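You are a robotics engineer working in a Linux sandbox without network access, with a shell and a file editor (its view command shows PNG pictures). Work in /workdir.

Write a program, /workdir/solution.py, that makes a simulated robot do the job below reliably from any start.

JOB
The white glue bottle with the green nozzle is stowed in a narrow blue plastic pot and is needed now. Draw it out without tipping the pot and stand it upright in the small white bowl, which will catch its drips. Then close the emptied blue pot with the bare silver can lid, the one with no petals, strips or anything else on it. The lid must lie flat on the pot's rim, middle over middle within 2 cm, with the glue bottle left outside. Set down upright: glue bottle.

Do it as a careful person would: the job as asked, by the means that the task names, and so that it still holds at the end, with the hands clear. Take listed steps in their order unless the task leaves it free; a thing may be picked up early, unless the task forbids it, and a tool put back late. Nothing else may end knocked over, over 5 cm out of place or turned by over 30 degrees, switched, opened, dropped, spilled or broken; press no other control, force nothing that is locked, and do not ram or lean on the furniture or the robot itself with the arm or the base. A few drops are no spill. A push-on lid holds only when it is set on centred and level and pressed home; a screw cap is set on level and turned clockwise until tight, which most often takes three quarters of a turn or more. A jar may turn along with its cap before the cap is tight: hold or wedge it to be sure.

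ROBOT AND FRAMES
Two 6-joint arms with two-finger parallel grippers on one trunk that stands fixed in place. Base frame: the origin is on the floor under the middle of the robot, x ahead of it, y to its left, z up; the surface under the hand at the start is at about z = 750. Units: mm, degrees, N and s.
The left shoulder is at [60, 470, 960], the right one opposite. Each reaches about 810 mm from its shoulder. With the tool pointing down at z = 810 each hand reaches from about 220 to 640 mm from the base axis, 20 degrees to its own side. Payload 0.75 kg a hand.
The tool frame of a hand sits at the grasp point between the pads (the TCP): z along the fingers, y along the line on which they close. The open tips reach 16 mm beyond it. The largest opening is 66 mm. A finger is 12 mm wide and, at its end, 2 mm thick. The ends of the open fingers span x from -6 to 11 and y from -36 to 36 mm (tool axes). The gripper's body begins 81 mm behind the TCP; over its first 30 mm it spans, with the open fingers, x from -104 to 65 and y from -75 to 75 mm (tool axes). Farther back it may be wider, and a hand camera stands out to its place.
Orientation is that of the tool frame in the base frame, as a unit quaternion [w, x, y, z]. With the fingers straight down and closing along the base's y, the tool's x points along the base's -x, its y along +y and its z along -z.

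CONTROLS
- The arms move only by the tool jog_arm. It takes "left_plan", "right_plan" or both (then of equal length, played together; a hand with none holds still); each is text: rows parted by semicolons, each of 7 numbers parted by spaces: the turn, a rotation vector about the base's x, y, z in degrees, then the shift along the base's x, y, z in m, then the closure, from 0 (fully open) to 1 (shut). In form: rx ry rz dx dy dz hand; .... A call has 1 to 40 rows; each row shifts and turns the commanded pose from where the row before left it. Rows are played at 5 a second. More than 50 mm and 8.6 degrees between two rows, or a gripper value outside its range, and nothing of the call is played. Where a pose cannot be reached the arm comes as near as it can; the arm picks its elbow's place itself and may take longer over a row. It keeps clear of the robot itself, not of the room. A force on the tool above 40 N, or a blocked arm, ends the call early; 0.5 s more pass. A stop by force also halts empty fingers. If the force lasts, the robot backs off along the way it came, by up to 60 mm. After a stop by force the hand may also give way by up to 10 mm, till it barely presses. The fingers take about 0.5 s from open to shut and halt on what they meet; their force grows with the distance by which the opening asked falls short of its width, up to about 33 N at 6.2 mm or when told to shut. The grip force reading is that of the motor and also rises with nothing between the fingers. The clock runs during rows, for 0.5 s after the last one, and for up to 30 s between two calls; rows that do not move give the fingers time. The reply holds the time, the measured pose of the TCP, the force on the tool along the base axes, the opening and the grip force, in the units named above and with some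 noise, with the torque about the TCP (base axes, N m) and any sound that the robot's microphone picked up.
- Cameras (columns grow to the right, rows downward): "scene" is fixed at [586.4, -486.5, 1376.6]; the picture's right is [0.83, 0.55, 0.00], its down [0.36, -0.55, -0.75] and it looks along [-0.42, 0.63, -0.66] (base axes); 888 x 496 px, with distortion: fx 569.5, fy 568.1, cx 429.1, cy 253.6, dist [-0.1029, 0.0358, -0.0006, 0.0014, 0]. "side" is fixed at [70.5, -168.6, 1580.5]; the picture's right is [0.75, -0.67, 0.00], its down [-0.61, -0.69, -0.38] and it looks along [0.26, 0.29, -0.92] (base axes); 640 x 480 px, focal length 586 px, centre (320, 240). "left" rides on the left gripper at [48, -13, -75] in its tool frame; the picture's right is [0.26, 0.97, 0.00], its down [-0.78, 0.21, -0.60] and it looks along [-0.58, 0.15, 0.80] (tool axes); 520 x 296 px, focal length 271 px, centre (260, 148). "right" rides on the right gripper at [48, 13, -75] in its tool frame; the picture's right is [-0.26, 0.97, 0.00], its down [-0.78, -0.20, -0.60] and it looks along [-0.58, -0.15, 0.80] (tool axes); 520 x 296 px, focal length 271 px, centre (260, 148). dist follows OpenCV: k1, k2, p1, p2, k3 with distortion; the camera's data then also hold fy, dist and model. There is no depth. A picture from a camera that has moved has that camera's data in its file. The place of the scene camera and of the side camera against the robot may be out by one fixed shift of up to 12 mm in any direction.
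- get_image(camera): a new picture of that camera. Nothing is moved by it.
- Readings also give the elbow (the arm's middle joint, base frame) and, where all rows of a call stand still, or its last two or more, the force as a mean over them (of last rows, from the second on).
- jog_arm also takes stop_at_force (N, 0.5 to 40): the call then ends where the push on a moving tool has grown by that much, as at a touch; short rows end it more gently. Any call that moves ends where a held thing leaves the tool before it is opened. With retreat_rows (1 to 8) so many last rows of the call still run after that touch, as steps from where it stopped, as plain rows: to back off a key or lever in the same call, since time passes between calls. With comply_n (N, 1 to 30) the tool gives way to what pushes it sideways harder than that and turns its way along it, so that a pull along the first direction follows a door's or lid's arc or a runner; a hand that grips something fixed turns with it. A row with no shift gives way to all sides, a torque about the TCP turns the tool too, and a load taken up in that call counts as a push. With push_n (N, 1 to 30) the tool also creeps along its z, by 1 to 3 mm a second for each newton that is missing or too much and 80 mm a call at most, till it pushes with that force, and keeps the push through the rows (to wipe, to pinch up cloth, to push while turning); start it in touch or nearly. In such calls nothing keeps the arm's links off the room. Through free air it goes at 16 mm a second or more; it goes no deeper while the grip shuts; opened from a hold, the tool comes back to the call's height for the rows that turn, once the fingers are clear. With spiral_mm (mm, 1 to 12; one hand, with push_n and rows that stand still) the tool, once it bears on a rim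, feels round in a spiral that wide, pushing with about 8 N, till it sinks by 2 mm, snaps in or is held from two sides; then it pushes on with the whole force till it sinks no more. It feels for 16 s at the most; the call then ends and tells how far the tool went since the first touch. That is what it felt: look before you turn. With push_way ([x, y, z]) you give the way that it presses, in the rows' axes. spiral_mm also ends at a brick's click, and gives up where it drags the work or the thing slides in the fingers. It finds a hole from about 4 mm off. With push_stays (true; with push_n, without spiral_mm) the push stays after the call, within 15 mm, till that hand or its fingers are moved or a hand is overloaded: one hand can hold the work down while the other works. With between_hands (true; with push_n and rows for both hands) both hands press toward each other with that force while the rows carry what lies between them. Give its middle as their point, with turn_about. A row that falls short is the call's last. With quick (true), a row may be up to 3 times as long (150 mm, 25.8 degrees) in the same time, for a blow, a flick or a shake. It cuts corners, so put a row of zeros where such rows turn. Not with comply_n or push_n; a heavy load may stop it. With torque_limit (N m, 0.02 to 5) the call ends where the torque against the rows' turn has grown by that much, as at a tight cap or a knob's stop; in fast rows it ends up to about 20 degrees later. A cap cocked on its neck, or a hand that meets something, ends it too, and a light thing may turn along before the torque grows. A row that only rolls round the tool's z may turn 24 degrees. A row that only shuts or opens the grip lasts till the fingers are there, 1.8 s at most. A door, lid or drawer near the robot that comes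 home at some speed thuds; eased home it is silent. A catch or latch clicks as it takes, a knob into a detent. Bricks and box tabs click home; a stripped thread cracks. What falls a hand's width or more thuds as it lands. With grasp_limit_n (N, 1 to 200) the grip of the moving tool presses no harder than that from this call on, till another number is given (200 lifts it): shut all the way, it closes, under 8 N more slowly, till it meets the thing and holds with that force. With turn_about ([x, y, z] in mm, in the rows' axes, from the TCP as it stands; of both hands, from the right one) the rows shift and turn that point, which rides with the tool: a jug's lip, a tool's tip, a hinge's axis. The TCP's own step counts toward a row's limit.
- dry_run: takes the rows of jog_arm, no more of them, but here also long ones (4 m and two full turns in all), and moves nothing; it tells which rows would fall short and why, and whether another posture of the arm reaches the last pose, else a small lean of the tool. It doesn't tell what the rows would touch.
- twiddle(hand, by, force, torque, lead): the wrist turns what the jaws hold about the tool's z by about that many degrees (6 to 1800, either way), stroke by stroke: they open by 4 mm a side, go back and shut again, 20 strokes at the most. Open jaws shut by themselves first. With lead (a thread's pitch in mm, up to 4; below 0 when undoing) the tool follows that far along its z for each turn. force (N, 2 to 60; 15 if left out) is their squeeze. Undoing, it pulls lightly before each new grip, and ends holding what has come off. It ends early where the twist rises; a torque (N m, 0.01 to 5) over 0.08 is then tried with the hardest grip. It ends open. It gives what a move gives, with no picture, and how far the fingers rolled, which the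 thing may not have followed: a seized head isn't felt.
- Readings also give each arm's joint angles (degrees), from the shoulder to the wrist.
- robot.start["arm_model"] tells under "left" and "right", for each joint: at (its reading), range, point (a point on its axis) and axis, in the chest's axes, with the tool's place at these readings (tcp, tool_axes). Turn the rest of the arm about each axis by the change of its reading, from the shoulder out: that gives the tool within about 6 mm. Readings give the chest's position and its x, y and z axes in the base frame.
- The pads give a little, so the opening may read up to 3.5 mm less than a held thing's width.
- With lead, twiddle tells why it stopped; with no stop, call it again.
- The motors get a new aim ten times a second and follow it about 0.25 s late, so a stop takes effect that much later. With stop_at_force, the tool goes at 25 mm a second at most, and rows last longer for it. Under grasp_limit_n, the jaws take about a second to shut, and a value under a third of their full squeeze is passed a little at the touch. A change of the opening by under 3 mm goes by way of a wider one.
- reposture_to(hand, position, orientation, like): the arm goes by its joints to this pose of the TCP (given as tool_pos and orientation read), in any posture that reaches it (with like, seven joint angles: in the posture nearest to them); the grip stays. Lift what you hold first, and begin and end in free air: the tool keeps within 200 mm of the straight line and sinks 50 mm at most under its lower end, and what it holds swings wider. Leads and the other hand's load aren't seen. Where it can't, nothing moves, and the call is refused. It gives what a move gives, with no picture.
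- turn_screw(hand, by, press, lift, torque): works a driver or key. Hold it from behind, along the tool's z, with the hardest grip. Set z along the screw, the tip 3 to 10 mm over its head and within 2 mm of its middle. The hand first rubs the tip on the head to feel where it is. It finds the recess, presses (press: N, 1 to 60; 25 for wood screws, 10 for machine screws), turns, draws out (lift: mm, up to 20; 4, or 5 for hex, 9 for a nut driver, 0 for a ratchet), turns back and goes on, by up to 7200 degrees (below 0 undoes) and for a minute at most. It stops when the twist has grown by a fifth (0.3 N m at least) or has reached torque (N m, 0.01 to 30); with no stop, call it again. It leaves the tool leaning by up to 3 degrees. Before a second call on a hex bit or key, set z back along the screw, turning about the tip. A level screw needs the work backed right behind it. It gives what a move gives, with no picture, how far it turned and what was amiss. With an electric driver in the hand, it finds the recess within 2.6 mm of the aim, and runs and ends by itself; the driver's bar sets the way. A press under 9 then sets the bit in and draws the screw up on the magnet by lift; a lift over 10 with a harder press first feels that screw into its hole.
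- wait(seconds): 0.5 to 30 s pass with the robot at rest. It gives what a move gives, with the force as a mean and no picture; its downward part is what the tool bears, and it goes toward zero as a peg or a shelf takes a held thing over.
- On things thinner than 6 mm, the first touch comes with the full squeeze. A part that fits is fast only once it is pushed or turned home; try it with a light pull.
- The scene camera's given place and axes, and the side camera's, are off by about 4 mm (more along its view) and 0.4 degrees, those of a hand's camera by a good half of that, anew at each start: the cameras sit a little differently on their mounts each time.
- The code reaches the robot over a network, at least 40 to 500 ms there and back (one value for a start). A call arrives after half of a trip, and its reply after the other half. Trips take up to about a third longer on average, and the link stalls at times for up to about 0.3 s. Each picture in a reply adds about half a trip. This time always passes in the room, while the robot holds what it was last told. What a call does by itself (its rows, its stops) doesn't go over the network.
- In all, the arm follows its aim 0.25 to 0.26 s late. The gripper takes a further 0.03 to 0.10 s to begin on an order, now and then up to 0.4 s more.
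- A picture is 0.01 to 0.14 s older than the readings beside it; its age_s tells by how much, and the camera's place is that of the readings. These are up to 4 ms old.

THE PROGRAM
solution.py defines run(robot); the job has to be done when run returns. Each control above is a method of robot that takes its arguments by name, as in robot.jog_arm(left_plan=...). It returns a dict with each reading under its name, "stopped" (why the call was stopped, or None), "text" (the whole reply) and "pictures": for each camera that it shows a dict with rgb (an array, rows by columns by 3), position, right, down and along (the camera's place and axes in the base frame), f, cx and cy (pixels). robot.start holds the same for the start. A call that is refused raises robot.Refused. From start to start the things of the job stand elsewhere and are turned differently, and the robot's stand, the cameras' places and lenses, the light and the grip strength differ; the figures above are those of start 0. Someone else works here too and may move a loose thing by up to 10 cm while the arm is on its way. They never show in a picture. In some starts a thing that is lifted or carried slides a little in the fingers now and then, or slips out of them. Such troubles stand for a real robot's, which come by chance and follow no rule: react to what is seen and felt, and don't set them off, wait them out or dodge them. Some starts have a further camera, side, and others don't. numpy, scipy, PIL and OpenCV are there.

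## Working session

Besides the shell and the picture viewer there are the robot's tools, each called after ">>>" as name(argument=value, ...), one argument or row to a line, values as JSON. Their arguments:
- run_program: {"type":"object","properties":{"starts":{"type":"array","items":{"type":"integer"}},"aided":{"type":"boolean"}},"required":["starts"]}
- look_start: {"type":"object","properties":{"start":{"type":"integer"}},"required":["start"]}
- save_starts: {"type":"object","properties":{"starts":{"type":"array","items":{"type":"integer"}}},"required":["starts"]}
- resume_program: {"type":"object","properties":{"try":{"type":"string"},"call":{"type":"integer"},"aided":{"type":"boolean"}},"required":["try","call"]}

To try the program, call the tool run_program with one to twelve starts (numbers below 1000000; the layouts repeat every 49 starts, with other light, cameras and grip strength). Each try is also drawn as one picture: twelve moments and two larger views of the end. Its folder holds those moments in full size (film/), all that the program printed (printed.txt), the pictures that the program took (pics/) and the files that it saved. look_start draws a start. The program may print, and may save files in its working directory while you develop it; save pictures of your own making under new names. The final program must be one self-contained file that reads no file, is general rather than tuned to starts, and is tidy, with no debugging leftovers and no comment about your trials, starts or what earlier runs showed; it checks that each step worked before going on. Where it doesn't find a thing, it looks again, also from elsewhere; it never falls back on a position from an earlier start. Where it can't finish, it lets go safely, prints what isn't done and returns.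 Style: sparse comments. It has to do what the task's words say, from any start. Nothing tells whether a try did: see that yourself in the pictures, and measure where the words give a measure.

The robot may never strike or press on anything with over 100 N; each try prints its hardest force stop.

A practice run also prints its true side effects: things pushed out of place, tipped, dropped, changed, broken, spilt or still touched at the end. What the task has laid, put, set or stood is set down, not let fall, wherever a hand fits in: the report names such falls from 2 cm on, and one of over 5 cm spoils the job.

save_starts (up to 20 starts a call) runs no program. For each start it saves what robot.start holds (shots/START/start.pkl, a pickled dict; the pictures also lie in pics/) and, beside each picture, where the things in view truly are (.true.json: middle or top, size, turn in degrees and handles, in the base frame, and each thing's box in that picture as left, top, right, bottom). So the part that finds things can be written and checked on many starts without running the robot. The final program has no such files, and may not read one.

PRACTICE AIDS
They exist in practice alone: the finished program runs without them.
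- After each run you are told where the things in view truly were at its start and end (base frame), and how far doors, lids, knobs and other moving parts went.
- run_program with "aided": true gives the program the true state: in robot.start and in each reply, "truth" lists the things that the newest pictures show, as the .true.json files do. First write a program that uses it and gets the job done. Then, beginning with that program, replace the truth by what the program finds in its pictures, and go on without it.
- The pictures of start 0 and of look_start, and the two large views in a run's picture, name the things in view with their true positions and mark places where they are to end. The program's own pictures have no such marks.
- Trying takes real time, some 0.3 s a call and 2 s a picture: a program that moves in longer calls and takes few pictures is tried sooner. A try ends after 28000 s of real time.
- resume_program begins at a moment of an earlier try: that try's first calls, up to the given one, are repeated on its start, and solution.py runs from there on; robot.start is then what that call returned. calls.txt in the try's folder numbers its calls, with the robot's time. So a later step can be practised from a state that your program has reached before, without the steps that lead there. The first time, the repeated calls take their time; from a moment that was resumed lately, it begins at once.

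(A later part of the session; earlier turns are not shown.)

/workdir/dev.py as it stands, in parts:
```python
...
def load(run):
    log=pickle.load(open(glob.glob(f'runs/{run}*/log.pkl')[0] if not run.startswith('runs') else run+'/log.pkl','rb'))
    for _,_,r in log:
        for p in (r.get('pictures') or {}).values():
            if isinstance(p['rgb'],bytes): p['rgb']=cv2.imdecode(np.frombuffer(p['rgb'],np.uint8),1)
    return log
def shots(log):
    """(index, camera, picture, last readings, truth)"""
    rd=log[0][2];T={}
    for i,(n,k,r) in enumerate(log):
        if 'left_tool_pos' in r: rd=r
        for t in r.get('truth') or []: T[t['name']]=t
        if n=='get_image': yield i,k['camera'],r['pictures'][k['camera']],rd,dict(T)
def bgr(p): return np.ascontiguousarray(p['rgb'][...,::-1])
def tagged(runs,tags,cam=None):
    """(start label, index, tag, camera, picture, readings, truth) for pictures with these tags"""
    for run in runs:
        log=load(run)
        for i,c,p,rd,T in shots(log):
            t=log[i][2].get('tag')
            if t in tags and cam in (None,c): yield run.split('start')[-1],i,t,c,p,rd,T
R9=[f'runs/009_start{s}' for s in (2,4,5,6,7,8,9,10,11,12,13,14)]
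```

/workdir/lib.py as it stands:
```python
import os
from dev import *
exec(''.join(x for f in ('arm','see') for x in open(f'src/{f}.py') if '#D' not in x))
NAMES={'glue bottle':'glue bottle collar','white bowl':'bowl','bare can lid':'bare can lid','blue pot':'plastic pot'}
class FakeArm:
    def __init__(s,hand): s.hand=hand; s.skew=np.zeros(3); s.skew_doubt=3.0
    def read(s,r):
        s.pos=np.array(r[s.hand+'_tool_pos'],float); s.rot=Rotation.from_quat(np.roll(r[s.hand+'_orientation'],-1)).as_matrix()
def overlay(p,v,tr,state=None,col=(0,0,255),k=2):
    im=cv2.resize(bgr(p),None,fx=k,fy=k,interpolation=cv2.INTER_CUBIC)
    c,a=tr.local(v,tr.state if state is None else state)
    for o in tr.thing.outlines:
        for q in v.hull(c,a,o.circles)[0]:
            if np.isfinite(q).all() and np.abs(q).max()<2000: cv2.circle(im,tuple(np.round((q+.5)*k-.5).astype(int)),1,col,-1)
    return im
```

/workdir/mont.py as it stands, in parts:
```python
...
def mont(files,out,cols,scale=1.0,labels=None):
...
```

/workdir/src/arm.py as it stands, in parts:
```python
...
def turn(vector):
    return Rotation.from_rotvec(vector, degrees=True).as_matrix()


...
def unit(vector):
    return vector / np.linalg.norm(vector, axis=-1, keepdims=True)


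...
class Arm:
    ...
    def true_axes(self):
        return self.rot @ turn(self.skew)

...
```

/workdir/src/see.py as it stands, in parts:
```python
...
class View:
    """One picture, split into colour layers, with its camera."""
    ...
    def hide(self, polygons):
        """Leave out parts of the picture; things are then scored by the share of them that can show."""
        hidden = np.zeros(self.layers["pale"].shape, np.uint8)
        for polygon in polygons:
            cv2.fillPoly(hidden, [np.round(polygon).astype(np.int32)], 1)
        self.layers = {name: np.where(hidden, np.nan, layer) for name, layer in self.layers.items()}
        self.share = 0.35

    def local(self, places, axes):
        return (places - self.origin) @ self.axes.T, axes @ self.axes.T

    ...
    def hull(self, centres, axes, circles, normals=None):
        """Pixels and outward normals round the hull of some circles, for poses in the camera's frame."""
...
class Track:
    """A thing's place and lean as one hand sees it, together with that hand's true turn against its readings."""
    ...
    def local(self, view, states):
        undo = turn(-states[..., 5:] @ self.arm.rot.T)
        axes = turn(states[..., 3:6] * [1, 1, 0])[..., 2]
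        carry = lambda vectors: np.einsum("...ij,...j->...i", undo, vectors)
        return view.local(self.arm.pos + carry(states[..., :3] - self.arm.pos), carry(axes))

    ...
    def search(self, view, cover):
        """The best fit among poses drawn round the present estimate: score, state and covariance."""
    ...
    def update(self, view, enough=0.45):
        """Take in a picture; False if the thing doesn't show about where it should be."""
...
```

```bash
cd /workdir; cat t_track.py; cat mont.py; python - <<'E'
from dev import *
ims=[]
for s,i,t,c,p,rd,T in tagged(R9[3:7],['bottle0','lifted','bowl112','bowl50','bowl15'],'left'):
    im=bgr(p); cv2.putText(im,f'{s} {t}',(5,15),0,.5,(0,255,255),1); ims.append(im)
print(len(ims))
h=[np.hstack(ims[k*5:k*5+5][j] for j in (0,2,3,4)) if 0 else np.hstack([ims[k*5+j] for j in (0,2,3,4)]) for k in range(len(ims)//5)]
cv2.imwrite('v/a.png',np.vstack(h))
E
```

```text
from lib import *
import sys,time
kind=sys.argv[1]
thing,hand,tags={'bottle':(BOTTLE,'left',('bottle110','bottle50','bottle0')),'lid':(LID,'right',('lid0','lid1','lid2','lid3')),'bowl':(BOWL,'left',('bowlside','bowl112','bowl50','bowl15'))}[kind]
rng=np.random.default_rng(1);ims=[];lab=[]
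for run in R9:
    arm=FakeArm(hand);tr=None;seen=set();line=''
    for s,i,t,c,p,rd,T in tagged([run],tags,hand):
        if t in seen: break
        seen.add(t);arm.read(rd);v=View(p)
        true=np.array(T[NAMES[thing.name]]['centre'],float);true[2]=thing.height
        if tr is None: tr=Track(arm,thing,true+[*rng.normal(size=2)*10,0],[20,20,8])
        t0=time.time();ok=tr.update(v,0.2);dt=time.time()-t0
        rel=arm.rot@turn(tr.state[5:]).T@arm.rot.T@(tr.place-arm.pos)
        line+=f' | {tr.score:.2f} {(tr.place-true)} {tr.state[5:]}'
        ims.append(overlay(p,v,tr)[0:440,300:720]);lab.append(f'{s} {t} {tr.score:.2f}')
    print(s,line)
print(dt)
mont(ims,'v/a.png',9 if kind=='bottle' else 8,0.5 if kind=='bottle' else .55,lab)
import sys,cv2,numpy as np
def mont(files,out,cols,scale=1.0,labels=None):
    ims=[cv2.imread(f) if isinstance(f,str) else f for f in files]
    ims=[cv2.resize(i,None,fx=scale,fy=scale,interpolation=cv2.INTER_AREA if scale<1 else cv2.INTER_CUBIC) for i in ims]
    h=max(i.shape[0] for i in ims); w=max(i.shape[1] for i in ims)
    rows=(len(ims)+cols-1)//cols
    M=np.zeros((rows*h,cols*w,3),np.uint8)
    for k,i in enumerate(ims):
        r,c=divmod(k,cols); M[r*h:r*h+i.shape[0],c*w:c*w+i.shape[1]]=i
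        lab=labels[k] if labels else (files[k][-28:] if isinstance(files[k],str) else str(k))
        cv2.putText(M,str(lab),(c*w+4,r*h+14),cv2.FONT_HERSHEY_SIMPLEX,0.45,(0,255,255),1)
    cv2.imwrite(out,M)
if __name__=='__main__':
    mont(sys.argv[4:],sys.argv[1],int(sys.argv[2]),float(sys.argv[3]))
18
```

View /workdir/v/a.png

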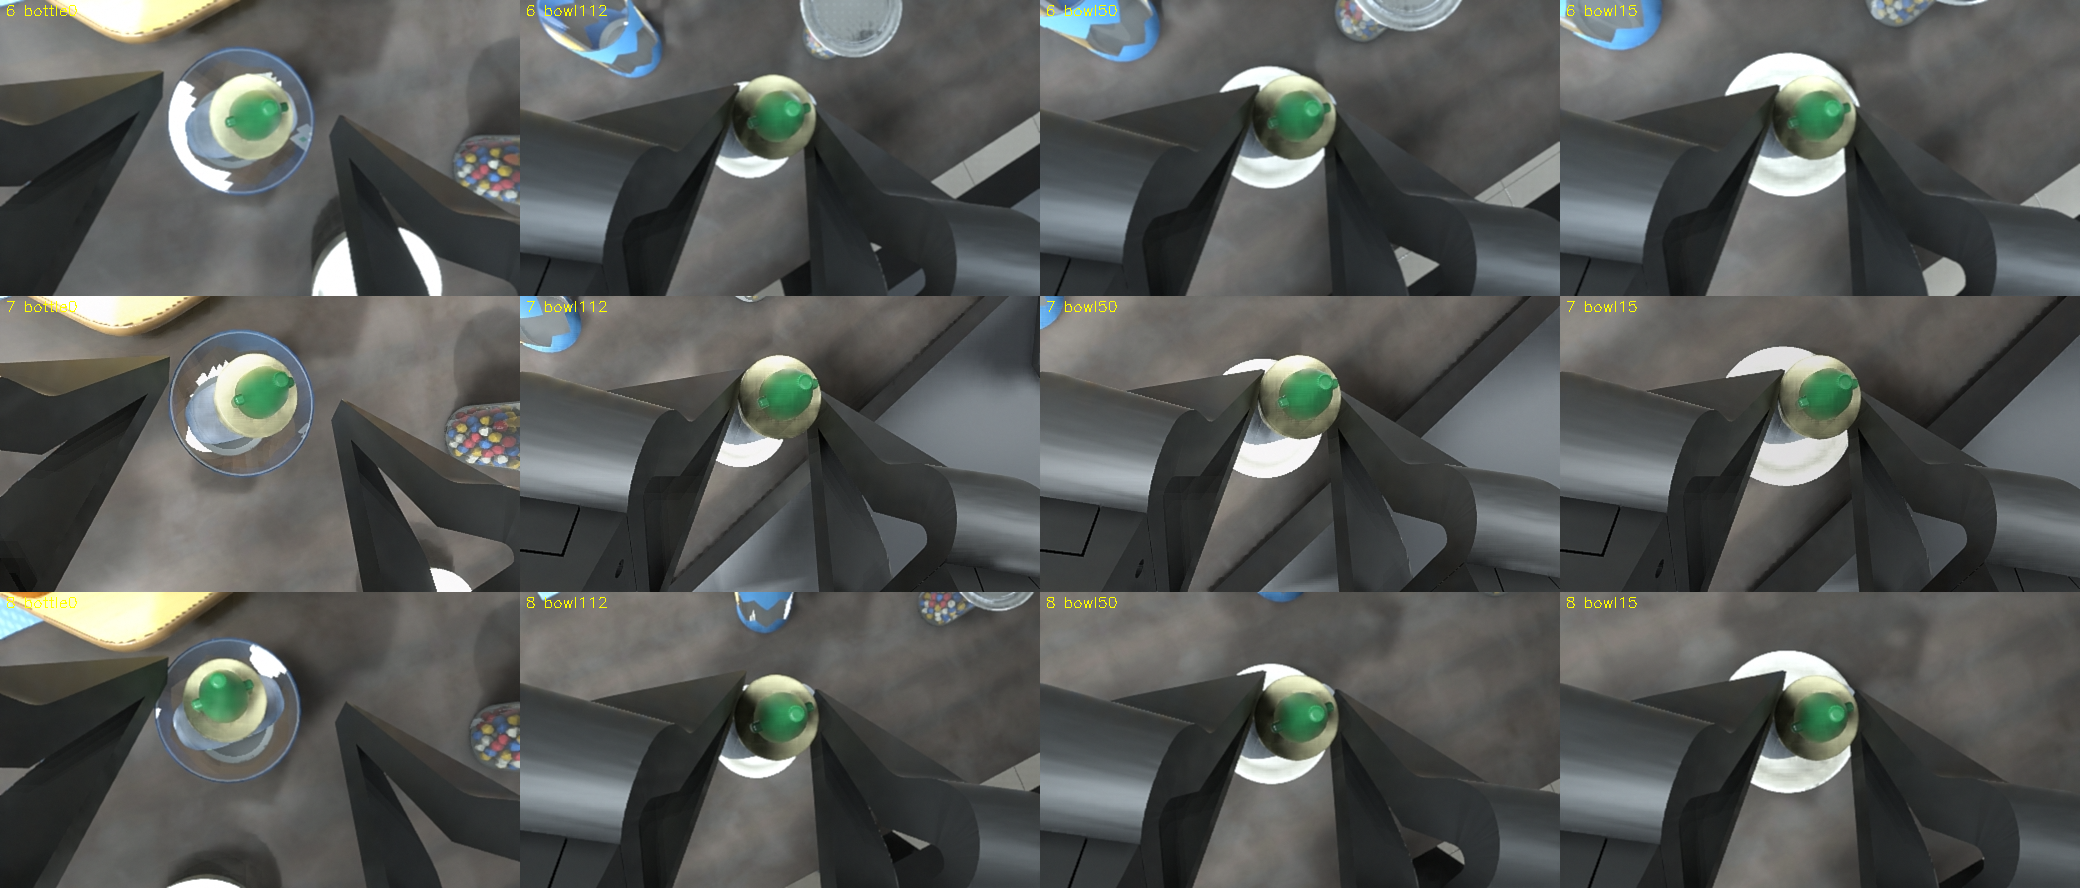

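```bash
cd /workdir; cat > t_bowl.py <<'E'
from lib import *
import sys,time
HAND=[[(0,105),(224,70),(208,150),(180,296),(0,296)],[(296,82),(420,145),(520,160),(520,296),(290,296),(286,160)]]
rng=np.random.default_rng(1);ims=[];lab=[]
for run in R9:
    arm=FakeArm('left');tr=None;line='';held=None
    for s,i,t,c,p,rd,T in tagged([run],('bowlside','bowl50','bowl15'),'left'):
        arm.read(rd);v=View(p)
        if rd['left_width']<20: continue
        R=arm.rot@turn(arm.skew)
        hb=Track(arm,BOTTLE,arm.pos+R@[2.5,0,8],[4,2,4],lean=5);k,d=arm.skew,arm.skew_doubt
        hb.cover[5:,5:]=np.eye(3)*1e-4
        sc,st,_=hb.search(v,hb.cover);hb.state=st
        disc=v.hull(*hb.local(v,st),[(16,8),(16,-8)])[0]
        v.hide([*map(np.array,HAND),disc])
        true=np.array(T['bowl']['centre'],float);true[2]=787
        if tr is None: tr=Track(arm,BOWL,true+[*rng.normal(size=2)*10,0],[20,20,8])
        ok=tr.update(v,0.2)
        ax=arm.true_axes@R.T@hb.axis; col=arm.pos+arm.true_axes@R.T@(hb.place-arm.pos)
        tc=np.array(T['glue bottle collar']['centre'],float);tb=np.array(T['glue bottle']['centre'],float);ta=unit(tc-tb)
        err=(col-111*ax-tr.place)-(tc-111*ta-true)
        line+=f' | {sc:.2f} {tr.score:.2f} sk{tr.state[5:]} foot err {err} col err {(col-tr.place)-(tc-true)}'
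        im=overlay(p,v,tr)
        for h in HAND+[disc]: cv2.polylines(im,[(np.array(h)*2).astype(np.int32)],True,(255,128,0))
        ims.append(im);lab.append(f'{s} {t} {tr.score:.2f}')
    print(s,line)
mont(ims[:18],'v/a.png',6,.33,lab)
E
python t_bowl.py
```

```text
Traceback (most recent call last):
  File "/workdir/t_bowl.py", line 19, in <module>
    ax=arm.true_axes@R.T@hb.axis; col=arm.pos+arm.true_axes@R.T@(hb.place-arm.pos)
       ^^^^^^^^^^^^^
AttributeError: 'FakeArm' object has no attribute 'true_axes'
```

View /workdir/v/a.png

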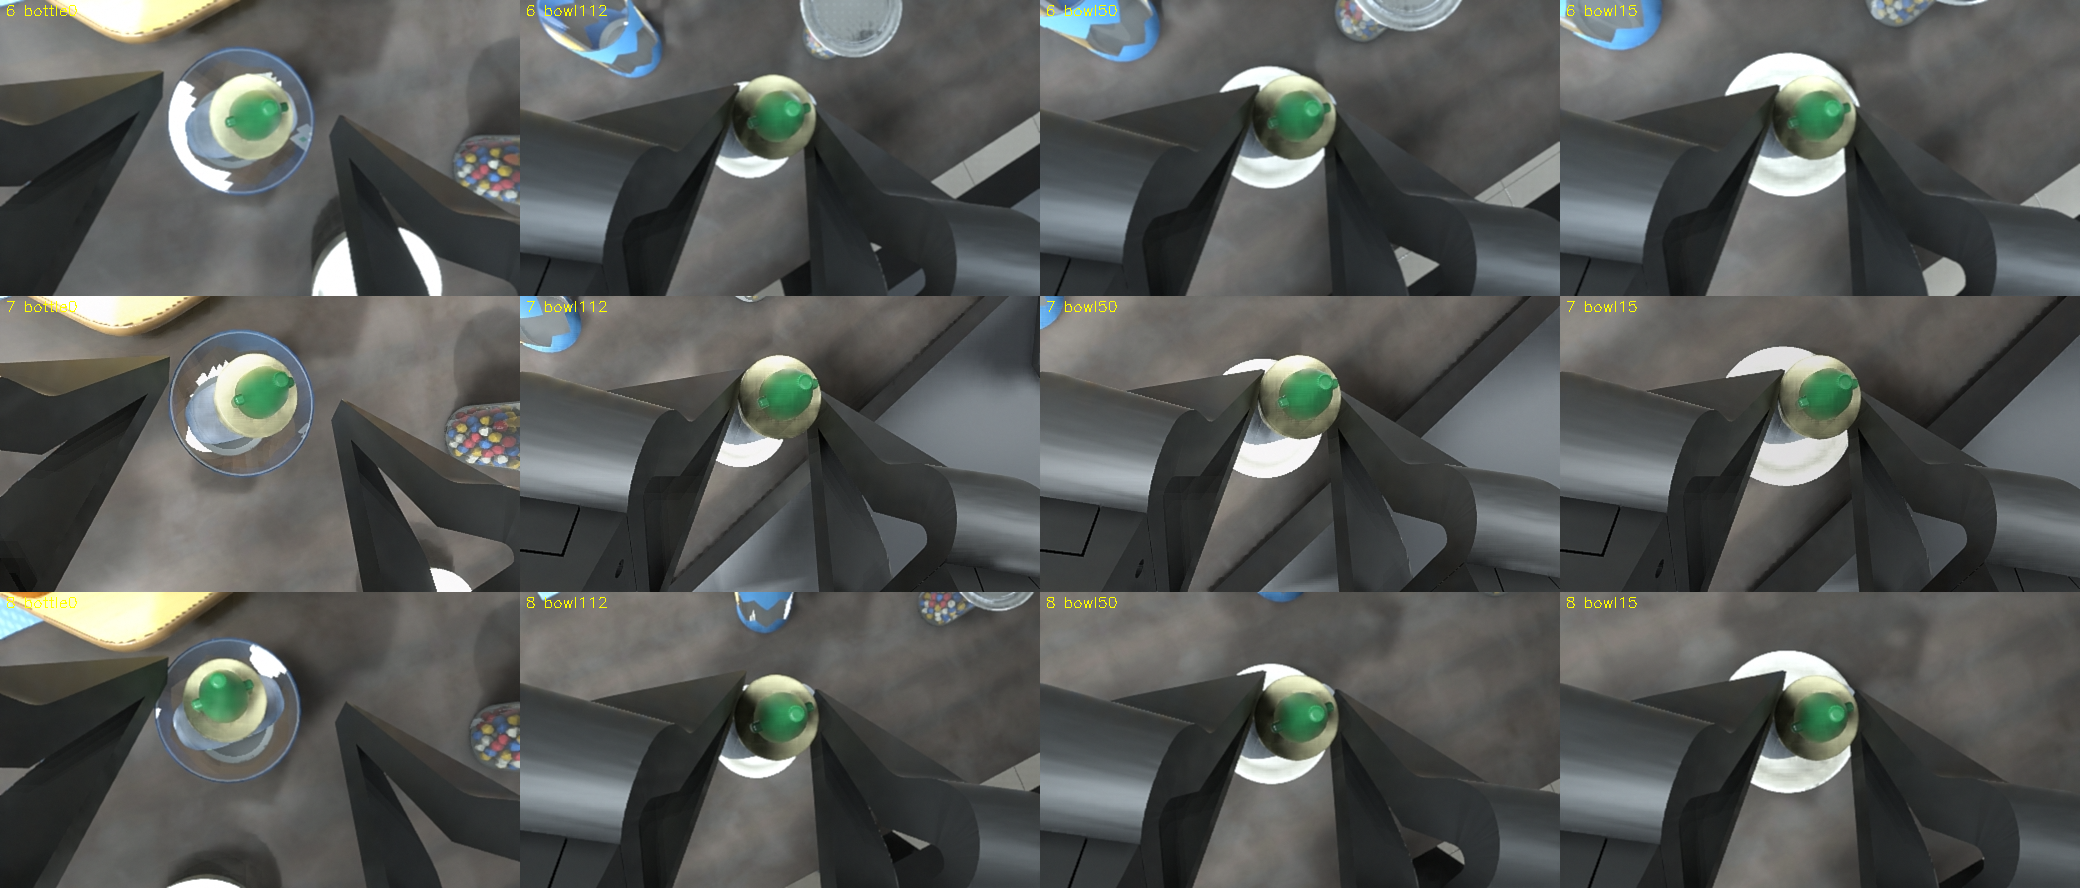

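```bash
cd /workdir; sed -i 's/^    def read(s,r):/    @property\n    def true_axes(s): return s.rot@turn(s.skew)\n    def read(s,r):/' lib.py; python t_bowl.py
```

```text
2  | 0.84 0.97 sk[ 1.1 -1.9  0.9] foot err [-2.9  3.9  2. ] col err [-8.3  1.   2.3] | 0.88 0.59 sk[-2.  -1.5  3.3] foot err [ 2.9  2.5 -0.9] col err [-0.3  0.9 -0.8] | 0.81 0.82 sk[-2.5 -2.6  2. ] foot err [ 3.4 -0.  -4.5] col err [ 3.1  0.6 -4.5]
4 
5  | 0.76 0.92 sk[-1.2  1.1 -0.8] foot err [ 3.9 -0.1 -0.1] col err [ 0.1 -5.1 -0.1] | 0.77 0.72 sk[-2.1  2.7 -2. ] foot err [ 0.1  4.1 -3.4] col err [-5.5  1.7 -3.4] | 0.75 0.93 sk[-2.5  1.6 -3.2] foot err [ 2.5  3.6 -3.9] col err [-2.1  1.4 -3.8]
6  | 0.78 0.97 sk[0.7 0.7 0.2] foot err [-4.9 -1.6 -5.7] col err [-2.6 -1.6 -5.7] | 0.62 0.68 sk[0.3 0.9 0.4] foot err [-2.  -0.7 -7.8] col err [-2.5 -0.9 -7.8] | 0.67 0.96 sk[0.3 0.6 0.2] foot err [10.3 -5.1 -3.6] col err [-0.3 -1.4 -4.1]
7  | 0.81 0.97 sk[-1.2 -0.1 -0.6] foot err [ 4.7 -4.1 -6.6] col err [ 2.3 -9.  -6.7] | 0.75 0.96 sk[-0.1  1.4 -2.3] foot err [ 5.2  4.8 -5.8] col err [-3.1  0.3 -6.2] | 0.74 0.94 sk[-0.   0.7 -2.6] foot err [ 5.3  5.6 -5.2] col err [-1.4 -1.  -5.5]
8  | 0.73 0.94 sk[ 2.3 -0.2  1.6] foot err [ -0.3   2.  -10. ] col err [ -0.1   0.3 -10.1] | 0.62 0.67 sk[ 2.5 -1.7  2.9] foot err [ 0.7  5.  -7.7] col err [ 8.  -4.3 -8.3] | 0.67 0.94 sk[3.1 0.4 4.4] foot err [  9.6 -33.8  -4.9] col err [ 2.3 -7.3 -7.9]
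9  | 0.75 0.95 sk[ 1.  -0.5  0.8] foot err [ 7.8 -3.4 -2.7] col err [-2.  -1.9 -3.1]
10  | 0.70 0.92 sk[1.5 0.3 1.3] foot err [ 0.2  4.6 -8.7] col err [ 3.8  0.1 -8.6] | 0.60 0.66 sk[ 2.4 -0.5  1.5] foot err [ 1.3  6.  -5.2] col err [ 5.9 -3.4 -5.6] | 0.61 0.87 sk[2.8 0.6 2.3] foot err [ 2.5  2.9 -5.1] col err [ 2.3 -3.5 -5.5]
11  | 0.80 0.93 sk[ 0.5 -0.3  0.6] foot err [-2.1 -3.  -5.4] col err [ 1.3 -5.4 -5.4] | 0.72 0.80 sk[0.2 0.4 0.8] foot err [-3.4  1.  -6. ] col err [ 0.2 -0.8 -6.1] | 0.73 0.94 sk[0.3 0.3 0.8] foot err [13.  -5.3 -1.8] col err [ 1.1 -2.2 -2.3]
12  | 0.78 0.96 sk[ 0.9 -0.   0.7] foot err [ 3.4  6.1 -1.4] col err [-4.  -0.8 -1.7] | 0.73 0.75 sk[0.  0.1 0.8] foot err [ 4.   6.6 -4.8] col err [-1.7  0.3 -5.1] | 0.69 0.86 sk[ 0.  -0.1  0.6] foot err [ 6.2  4.4 -4.7] col err [-0.6 -0.3 -5. ]
13  | 0.81 0.96 sk[ 0.  -0.8  0.7] foot err [-1.9  0.1 -5.4] col err [-2.4 -2.1 -5.4] | 0.67 0.61 sk[-1.2 -0.3  1.6] foot err [ 2.4  3.3 -4.8] col err [ 0.8  1.3 -4.8] | 0.65 0.90 sk[-1.4 -0.7  1.3] foot err [ 6.7  4.4 -4.3] col err [ 2.5  0.2 -4.5]
14  | 0.78 0.87 sk[-1.  -0.3 -0.4] foot err [-5.6  4.4  4.6] col err [-9.8 -5.6  5.8] | 0.81 0.60 sk[-6.6  0.7  1.1] foot err [-1.8  7.6  0.2] col err [-3.4  5.4  0.5] | 0.79 0.47 sk[-7.4 -2.  -2.8] foot err [-4.2  3.8 -7.8] col err [ 3.6  5.8 -8.7]
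```

```bash
cd /workdir; for r in runs/009_start2 runs/009_start5 runs/009_start4 runs/007_start3 runs/010_start2 runs/009_start8 runs/009_start9; do echo == $r; ls $r | tr '\n' ' '; echo; grep -v "bead jar\|can lid" $r/notes.txt 2>/dev/null | head -24 | cut -c1-110; done
```

```text
== runs/009_start2
calls.txt film film.png log.pkl notes.pkl pics printed.txt solution.py 
== runs/009_start5
calls.txt film film.png log.pkl notes.pkl pics printed.txt solution.py 
== runs/009_start4
calls.txt film film.png log.pkl notes.pkl pics printed.txt solution.py 
== runs/007_start3
calls.txt film film.png log.pkl pics printed.txt solution.py 
== runs/010_start2
calls.txt film film.png log.pkl notes.txt pics printed.txt solution.py 
      TRUE 0 glue bottle [470.0, -10.0, 812.0] tilt 0 yaw -90.0
      TRUE 0 plastic pot [470.0, -10.0, 796.0] tilt 0 yaw -90.0
      TRUE 0 bowl [247.0, 5.0, 769.0] tilt 0 yaw -54.0
== runs/009_start8
calls.txt film film.png log.pkl notes.pkl pics printed.txt solution.py 
== runs/009_start9
calls.txt film film.png log.pkl notes.pkl pics printed.txt solution.py 
```

```bash
cd /workdir; python - <<'E'
from dev import *
for run in ['runs/009_start2','runs/009_start5','runs/009_start4','runs/009_start8','runs/009_start9','runs/009_start14']:
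    print('==',run)
    for i,c,p,rd,T in shots(L:=load(run)):
        t=L[i][2].get('tag')
        if t in('bottle0','lifted','lost','bowl15','stood') and c=='left':
            f=lambda n:f"{T[n]['centre']} t{T[n]['tilt']} y{T[n]['yaw']}"
            print(t,'col',f('glue bottle collar'),'| bot',T['glue bottle']['centre'],'| pot',f('plastic pot'),'| bowl',f('bowl'))
E
tail -12 runs/009_start4/printed.txt
```

```text
== runs/009_start2
bottle0 col [470.0, -10.0, 865.0] t0 y-90.0 | bot [470.0, -10.0, 812.0] | pot [470.0, -10.0, 796.0] t0 y-90.0 | bowl [247.0, 5.0, 769.0] t0 y-54.0
lifted col [479.0, -28.0, 865.0] t0 y-47.0 | bot [479.0, -28.0, 812.0] | pot [479.0, -28.0, 796.0] t0 y-49.0 | bowl [247.0, 5.0, 769.0] t0 y-54.0
lost col [479.0, -28.0, 865.0] t0 y-47.0 | bot [479.0, -28.0, 812.0] | pot [479.0, -28.0, 796.0] t0 y-49.0 | bowl [247.0, 5.0, 769.0] t0 y-54.0
bottle0 col [479.0, -28.0, 865.0] t0 y-47.0 | bot [479.0, -28.0, 812.0] | pot [479.0, -28.0, 796.0] t0 y-49.0 | bowl [247.0, 5.0, 769.0] t0 y-54.0
lifted col [490.0, -14.0, 865.0] t0 y-45.0 | bot [490.0, -14.0, 812.0] | pot [486.0, -18.0, 796.0] t0 y-44.0 | bowl [247.0, 5.0, 769.0] t0 y-54.0
lost col [490.0, -14.0, 865.0] t0 y-45.0 | bot [490.0, -14.0, 812.0] | pot [486.0, -18.0, 796.0] t0 y-44.0 | bowl [247.0, 5.0, 769.0] t0 y-54.0
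bottle0 col [490.0, -14.0, 865.0] t0 y-45.0 | bot [490.0, -14.0, 812.0] | pot [486.0, -18.0, 796.0] t0 y-44.0 | bowl [247.0, 5.0, 769.0] t0 y-54.0
lifted col [500.0, -4.0, 985.0] t4 y-42.0 | bot [497.0, -7.0, 932.0] | pot [497.0, -6.0, 796.0] t0 y-35.0 | bowl [247.0, 5.0, 769.0] t0 y-54.0
bowl15 col [264.0, 18.0, 887.0] t2 y-61.0 | bot [262.0, 17.0, 834.0] | pot [497.0, -6.0, 796.0] t0 y-35.0 | bowl [247.0, 5.0, 769.0] t0 y-54.0
stood col [367.0, 80.0, 764.0] t93 y-53.0 | bot [324.0, 49.0, 767.0] | pot [497.0, -6.0, 796.0] t0 y-35.0 | bowl [263.0, 13.0, 790.0] t70 y-59.0
== runs/009_start5
bottle0 col [470.0, 40.0, 865.0] t0 y-90.0 | bot [470.0, 40.0, 812.0] | pot [470.0, 40.0, 796.0] t0 y-90.0 | bowl [385.0, 208.0, 769.0] t0 y171.0
lifted col [459.0, 13.0, 865.0] t0 y-92.0 | bot [459.0, 13.0, 812.0] | pot [459.0, 14.0, 796.0] t0 y-93.0 | bowl [385.0, 208.0, 769.0] t0 y171.0
lost col [459.0, 13.0, 865.0] t0 y-92.0 | bot [459.0, 13.0, 812.0] | pot [459.0, 14.0, 796.0] t0 y-93.0 | bowl [385.0, 208.0, 769.0] t0 y171.0
bottle0 col [459.0, 13.0, 865.0] t0 y-92.0 | bot [459.0, 13.0, 812.0] | pot [459.0, 14.0, 796.0] t0 y-93.0 | bowl [385.0, 208.0, 769.0] t0 y171.0
lifted col [461.0, 14.0, 978.0] t3 y-93.0 | bot [459.0, 12.0, 925.0] | pot [459.0, 15.0, 796.0] t0 y-90.0 | bowl [385.0, 208.0, 769.0] t0 y171.0
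bowl15 col [388.0, 214.0, 884.0] t2 y-81.0 | bot [386.0, 212.0, 831.0] | pot [459.0, 15.0, 796.0] t0 y-90.0 | bowl [385.0, 208.0, 769.0] t0 y171.0
stood col [386.0, 209.0, 868.0] t0 y-81.0 | bot [386.0, 209.0, 815.0] | pot [459.0, 15.0, 796.0] t0 y-90.0 | bowl [385.0, 208.0, 769.0] t0 y170.0
== runs/009_start4
bottle0 col [520.0, 90.0, 865.0] t0 y-90.0 | bot [520.0, 90.0, 812.0] | pot [520.0, 90.0, 796.0] t0 y-90.0 | bowl [303.0, 103.0, 769.0] t0 y98.0
lifted col [519.0, 92.0, 977.0] t1 y-95.0 | bot [518.0, 92.0, 924.0] | pot [520.0, 93.0, 796.0] t0 y-89.0 | bowl [303.0, 103.0, 769.0] t0 y98.0
bowl15 col [480.0, 350.0, 764.0] t90 y149.0 | bot [453.0, 305.0, 764.0] | pot [520.0, 93.0, 796.0] t0 y-89.0 | bowl [303.0, 103.0, 769.0] t0 y98.0
stood col [480.0, 350.0, 764.0] t90 y149.0 | bot [453.0, 305.0, 764.0] | pot [520.0, 93.0, 796.0] t0 y-89.0 | bowl [303.0, 103.0, 769.0] t0 y98.0
== runs/009_start8
bottle0 col [520.0, 40.0, 865.0] t0 y-90.0 | bot [520.0, 40.0, 812.0] | pot [520.0, 40.0, 796.0] t0 y-90.0 | bowl [385.0, 114.0, 769.0] t0 y-94.0
lifted col [511.0, 36.0, 974.0] t5 y-89.0 | bot [514.0, 39.0, 922.0] | pot [518.0, 41.0, 796.0] t0 y-89.0 | bowl [385.0, 114.0, 769.0] t0 y-94.0
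bowl15 col [375.0, 106.0, 884.0] t4 y-96.0 | bot [379.0, 108.0, 831.0] | pot [518.0, 41.0, 796.0] t0 y-89.0 | bowl [385.0, 114.0, 769.0] t0 y-94.0
stood col [381.0, 109.0, 868.0] t0 y-95.0 | bot [381.0, 109.0, 815.0] | pot [518.0, 41.0, 796.0] t0 y-89.0 | bowl [385.0, 111.0, 769.0] t0 y-93.0
== runs/009_start9
bottle0 col [470.0, -10.0, 865.0] t0 y-90.0 | bot [470.0, -10.0, 812.0] | pot [470.0, -10.0, 796.0] t0 y-90.0 | bowl [373.0, -48.0, 769.0] t0 y84.0
lifted col [471.0, -8.0, 967.0] t1 y-90.0 | bot [471.0, -6.0, 914.0] | pot [469.0, -7.0, 796.0] t0 y-90.0 | bowl [373.0, -48.0, 769.0] t0 y84.0
== runs/009_start14
bottle0 col [471.0, 40.0, 865.0] t1 y-90.0 | bot [471.0, 40.0, 812.0] | pot [470.0, 40.0, 796.0] t0 y-90.0 | bowl [333.0, 222.0, 769.0] t0 y-50.0
lifted col [477.0, 38.0, 865.0] t0 y-84.0 | bot [477.0, 38.0, 812.0] | pot [472.0, 37.0, 796.0] t0 y-84.0 | bowl [333.0, 222.0, 769.0] t0 y-50.0
lost col [477.0, 38.0, 865.0] t0 y-84.0 | bot [477.0, 38.0, 812.0] | pot [472.0, 37.0, 796.0] t0 y-84.0 | bowl [333.0, 222.0, 769.0] t0 y-50.0
bottle0 col [477.0, 38.0, 865.0] t0 y-83.0 | bot [477.0, 38.0, 812.0] | pot [472.0, 37.0, 796.0] t0 y-84.0 | bowl [333.0, 222.0, 769.0] t0 y-50.0
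lifted col [479.0, 33.0, 865.0] t0 y-70.0 | bot [479.0, 33.0, 812.0] | pot [475.0, 32.0, 796.0] t0 y-71.0 | bowl [333.0, 222.0, 769.0] t0 y-50.0
lost col [479.0, 33.0, 865.0] t0 y-70.0 | bot [479.0, 33.0, 812.0] | pot [475.0, 32.0, 796.0] t0 y-71.0 | bowl [333.0, 222.0, 769.0] t0 y-50.0
bottle0 col [480.0, 34.0, 865.0] t1 y-70.0 | bot [480.0, 33.0, 812.0] | pot [475.0, 32.0, 796.0] t0 y-71.0 | bowl [333.0, 222.0, 769.0] t0 y-50.0
lifted col [495.0, 45.0, 976.0] t8 y-54.0 | bot [489.0, 39.0, 924.0] | pot [482.0, 31.0, 796.0] t0 y-57.0 | bowl [333.0, 222.0, 769.0] t0 y-50.0
bowl15 col [353.0, 240.0, 884.0] t6 y-47.0 | bot [350.0, 235.0, 831.0] | pot [482.0, 31.0, 796.0] t0 y-57.0 | bowl [333.0, 222.0, 769.0] t0 y-50.0
stood col [437.0, 316.0, 764.0] t93 y-45.0 | bot [399.0, 279.0, 767.0] | pot [482.0, 31.0, 796.0] t0 y-57.0 | bowl [354.0, 235.0, 790.0] t70 y-40.0
      TRUE 79 bare can lid [514.0, 22.0, 893.0] tilt 8 yaw -73.0
      TRUE 80 bare can lid [515.0, 24.0, 895.0] tilt 7 yaw -73.0
      TRUE 84 bare can lid [512.0, 93.0, 875.0] tilt 8 yaw -72.0
      TRUE 85 bare can lid [514.0, 94.0, 877.0] tilt 7 yaw -73.0
      TRUE 89 bare can lid [514.0, 93.0, 858.0] tilt 7 yaw -73.0
      TRUE 90 bare can lid [515.0, 94.0, 860.0] tilt 7 yaw -73.0
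      TRUE 95 bare can lid [515.0, 94.0, 858.0] tilt 7 yaw -73.0
      TRUE 96 bare can lid [515.0, 94.0, 853.0] tilt 7 yaw -73.0
      TRUE 97 bare can lid [515.0, 93.0, 850.0] tilt 7 yaw -73.0
      TRUE 98 bare can lid [515.0, 93.0, 847.0] tilt 7 yaw -73.0
      TRUE 101 bare can lid [516.0, 94.0, 845.0] tilt 5 yaw -73.0
      TRUE 103 bare can lid [515.0, 94.0, 843.0] tilt 0 yaw -72.0
```

```bash
cd /workdir; python - <<'E'
from dev import *
for run in R9:
    L=load(run);on=False;w=[]
    for n,k,r in L:
        if r.get('tag')=='lid3': on=True
        if on and 'right_width' in r: w.append(r['right_width'])
    print(run[-7:],w)
L=load(R9[1])
print([r['text'] for n,k,r in L if r.get('stopped')][0])
E
```

```text
_start2 [32.8, 13.1, 0.9, 0.9, 0.9, 0.9, 0.9, 0.9, 0.9, 0.9, 0.9, 0.9, 0.9, 0.9, 0.9, 0.9, 0.9, 0.9, 0.9, 0.9, 0.9, 0.9, 0.9, 0.9, 13.0, 32.9, 32.9, 32.9, 32.9]
_start4 [33.1, 12.9, 0.6, 0.6, 0.6, 0.6, 0.6, 0.6, 0.6, 0.6, 0.6, 0.6, 0.6, 0.6, 0.6, 0.6, 0.6, 0.6, 0.6, 0.6, 0.6, 0.6, 0.6, 0.6, 0.6, 0.6, 12.4, 32.6, 32.6, 32.6, 32.6]
_start5 [32.9, 12.9, 0.6, 0.6, 0.6, 0.6, 0.6, 0.6, 0.6, 0.6, 0.6, 0.6, 0.6, 0.6, 0.6, 0.6, 13.6, 32.5, 32.5, 32.5, 32.5]
_start6 [33.0, 12.9, 0.5, 0.5, 0.5, 0.5, 0.5, 0.5, 0.5, 0.5, 0.5, 0.5, 0.5, 0.5, 0.5, 0.5, 0.5, 0.5, 0.5, 0.5, 13.6, 32.4, 32.4, 32.4, 32.4]
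_start7 [32.7, 13.1, 0.9, 0.6, 0.6, 0.6, 0.6, 0.6, 0.6, 0.6, 0.6, 0.6, 0.6, 0.6, 0.6, 0.6, 0.6, 0.6, 0.6, 0.7, 0.7, 12.6, 32.8, 32.8, 32.8, 32.8]
_start8 [33.1, 13.1, 1.0, 0.8, 0.8, 0.8, 0.8, 0.8, 0.8, 0.8, 0.8, 0.8, 0.8, 0.8, 0.8, 0.8, 0.8, 0.8, 13.4, 32.8, 33.6, 33.6, 33.6]
_start9 []
start10 [33.2, 13.0, 0.7, 0.7, 0.7, 0.7, 0.7, 0.7, 0.7, 0.7, 0.7, 0.7, 0.7, 0.7, 0.7, 0.7, 0.7, 0.7, 0.7, 0.8, 0.8, 12.9, 32.6, 32.6, 32.6, 32.6, 32.6]
start11 [33.2, 12.9, 0.7, 0.7, 0.7, 0.7, 0.7, 0.7, 0.7, 0.7, 0.7, 0.7, 0.7, 0.7, 0.7, 0.7, 0.7, 0.7, 0.7, 0.7, 0.7, 0.8, 0.8, 0.8, 0.8, 12.7, 33.0, 33.0, 33.0, 33.0]
start12 [33.0, 13.1, 0.8, 0.8, 0.8, 0.8, 0.8, 0.8, 0.8, 0.8, 0.8, 0.8, 0.8, 0.8, 0.8, 0.8, 0.8, 0.8, 0.8, 0.8, 0.8, 0.8, 13.8, 32.6, 32.6, 32.6, 32.6]
start13 [32.8, 12.9, 1.3, 0.8, 0.8, 0.8, 0.8, 0.8, 0.8, 0.8, 0.8, 0.8, 0.8, 0.8, 0.8, 0.8, 0.8, 0.8, 0.9, 12.9, 32.8, 32.8, 32.8, 32.8]
start14 [33.2, 13.2, 0.5, 0.5, 0.5, 0.5, 0.5, 0.5, 0.5, 0.5, 0.5, 0.5, 0.5, 0.5, 0.5, 0.5, 0.5, 0.5, 0.5, 0.5, 0.5, 0.5, 0.5, 13.6, 32.4, 32.4, 32.4, 32.4]
t: 33.0
left_tool_pos: [355.3, 188.0, 994.4]
left_orientation: [0.102, 0.898, -0.309, 0.295]
left_ft_force: [-8.9, 8.4, -4.4]
left_torque: [-0.26, -0.13, -0.03]
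left_width: 0.0
left_gripper_force: 22.7
left_joint angles: [46.1, -9.0, 0.0, 120.7, -9.0, 32.5, -166.0]
left_elbow: [69.3, 461.7, 1265.4]
right_tool_pos: [327.4, -383.2, 1063.5]
right_orientation: [0.014, -0.171, 0.985, 0.014]
right_ft_force: [4.1, 0.2, 4.9]
right_torque: [-0.18, 0.32, 0.02]
right_width: 66.0
right_gripper_force: 0.1
right_joint angles: [17.0, -15.9, 0.0, 106.2, 1.4, 88.0, -2.8]
right_elbow: [37.6, -478.1, 1265.7]
left joints allow a turn about the tool's z of: [10.0, -340.0]
chest position: [0.2, -0.1, 960.1]
chest axes: [[1.0, 0.0, 0.0], [0.0, 1.0, 0.0], [0.0, 0.0, 1.0]]
heard: thud
stopped in row 13 (left hand): the held thing left the tool; the commanded pose is now the measured one
```

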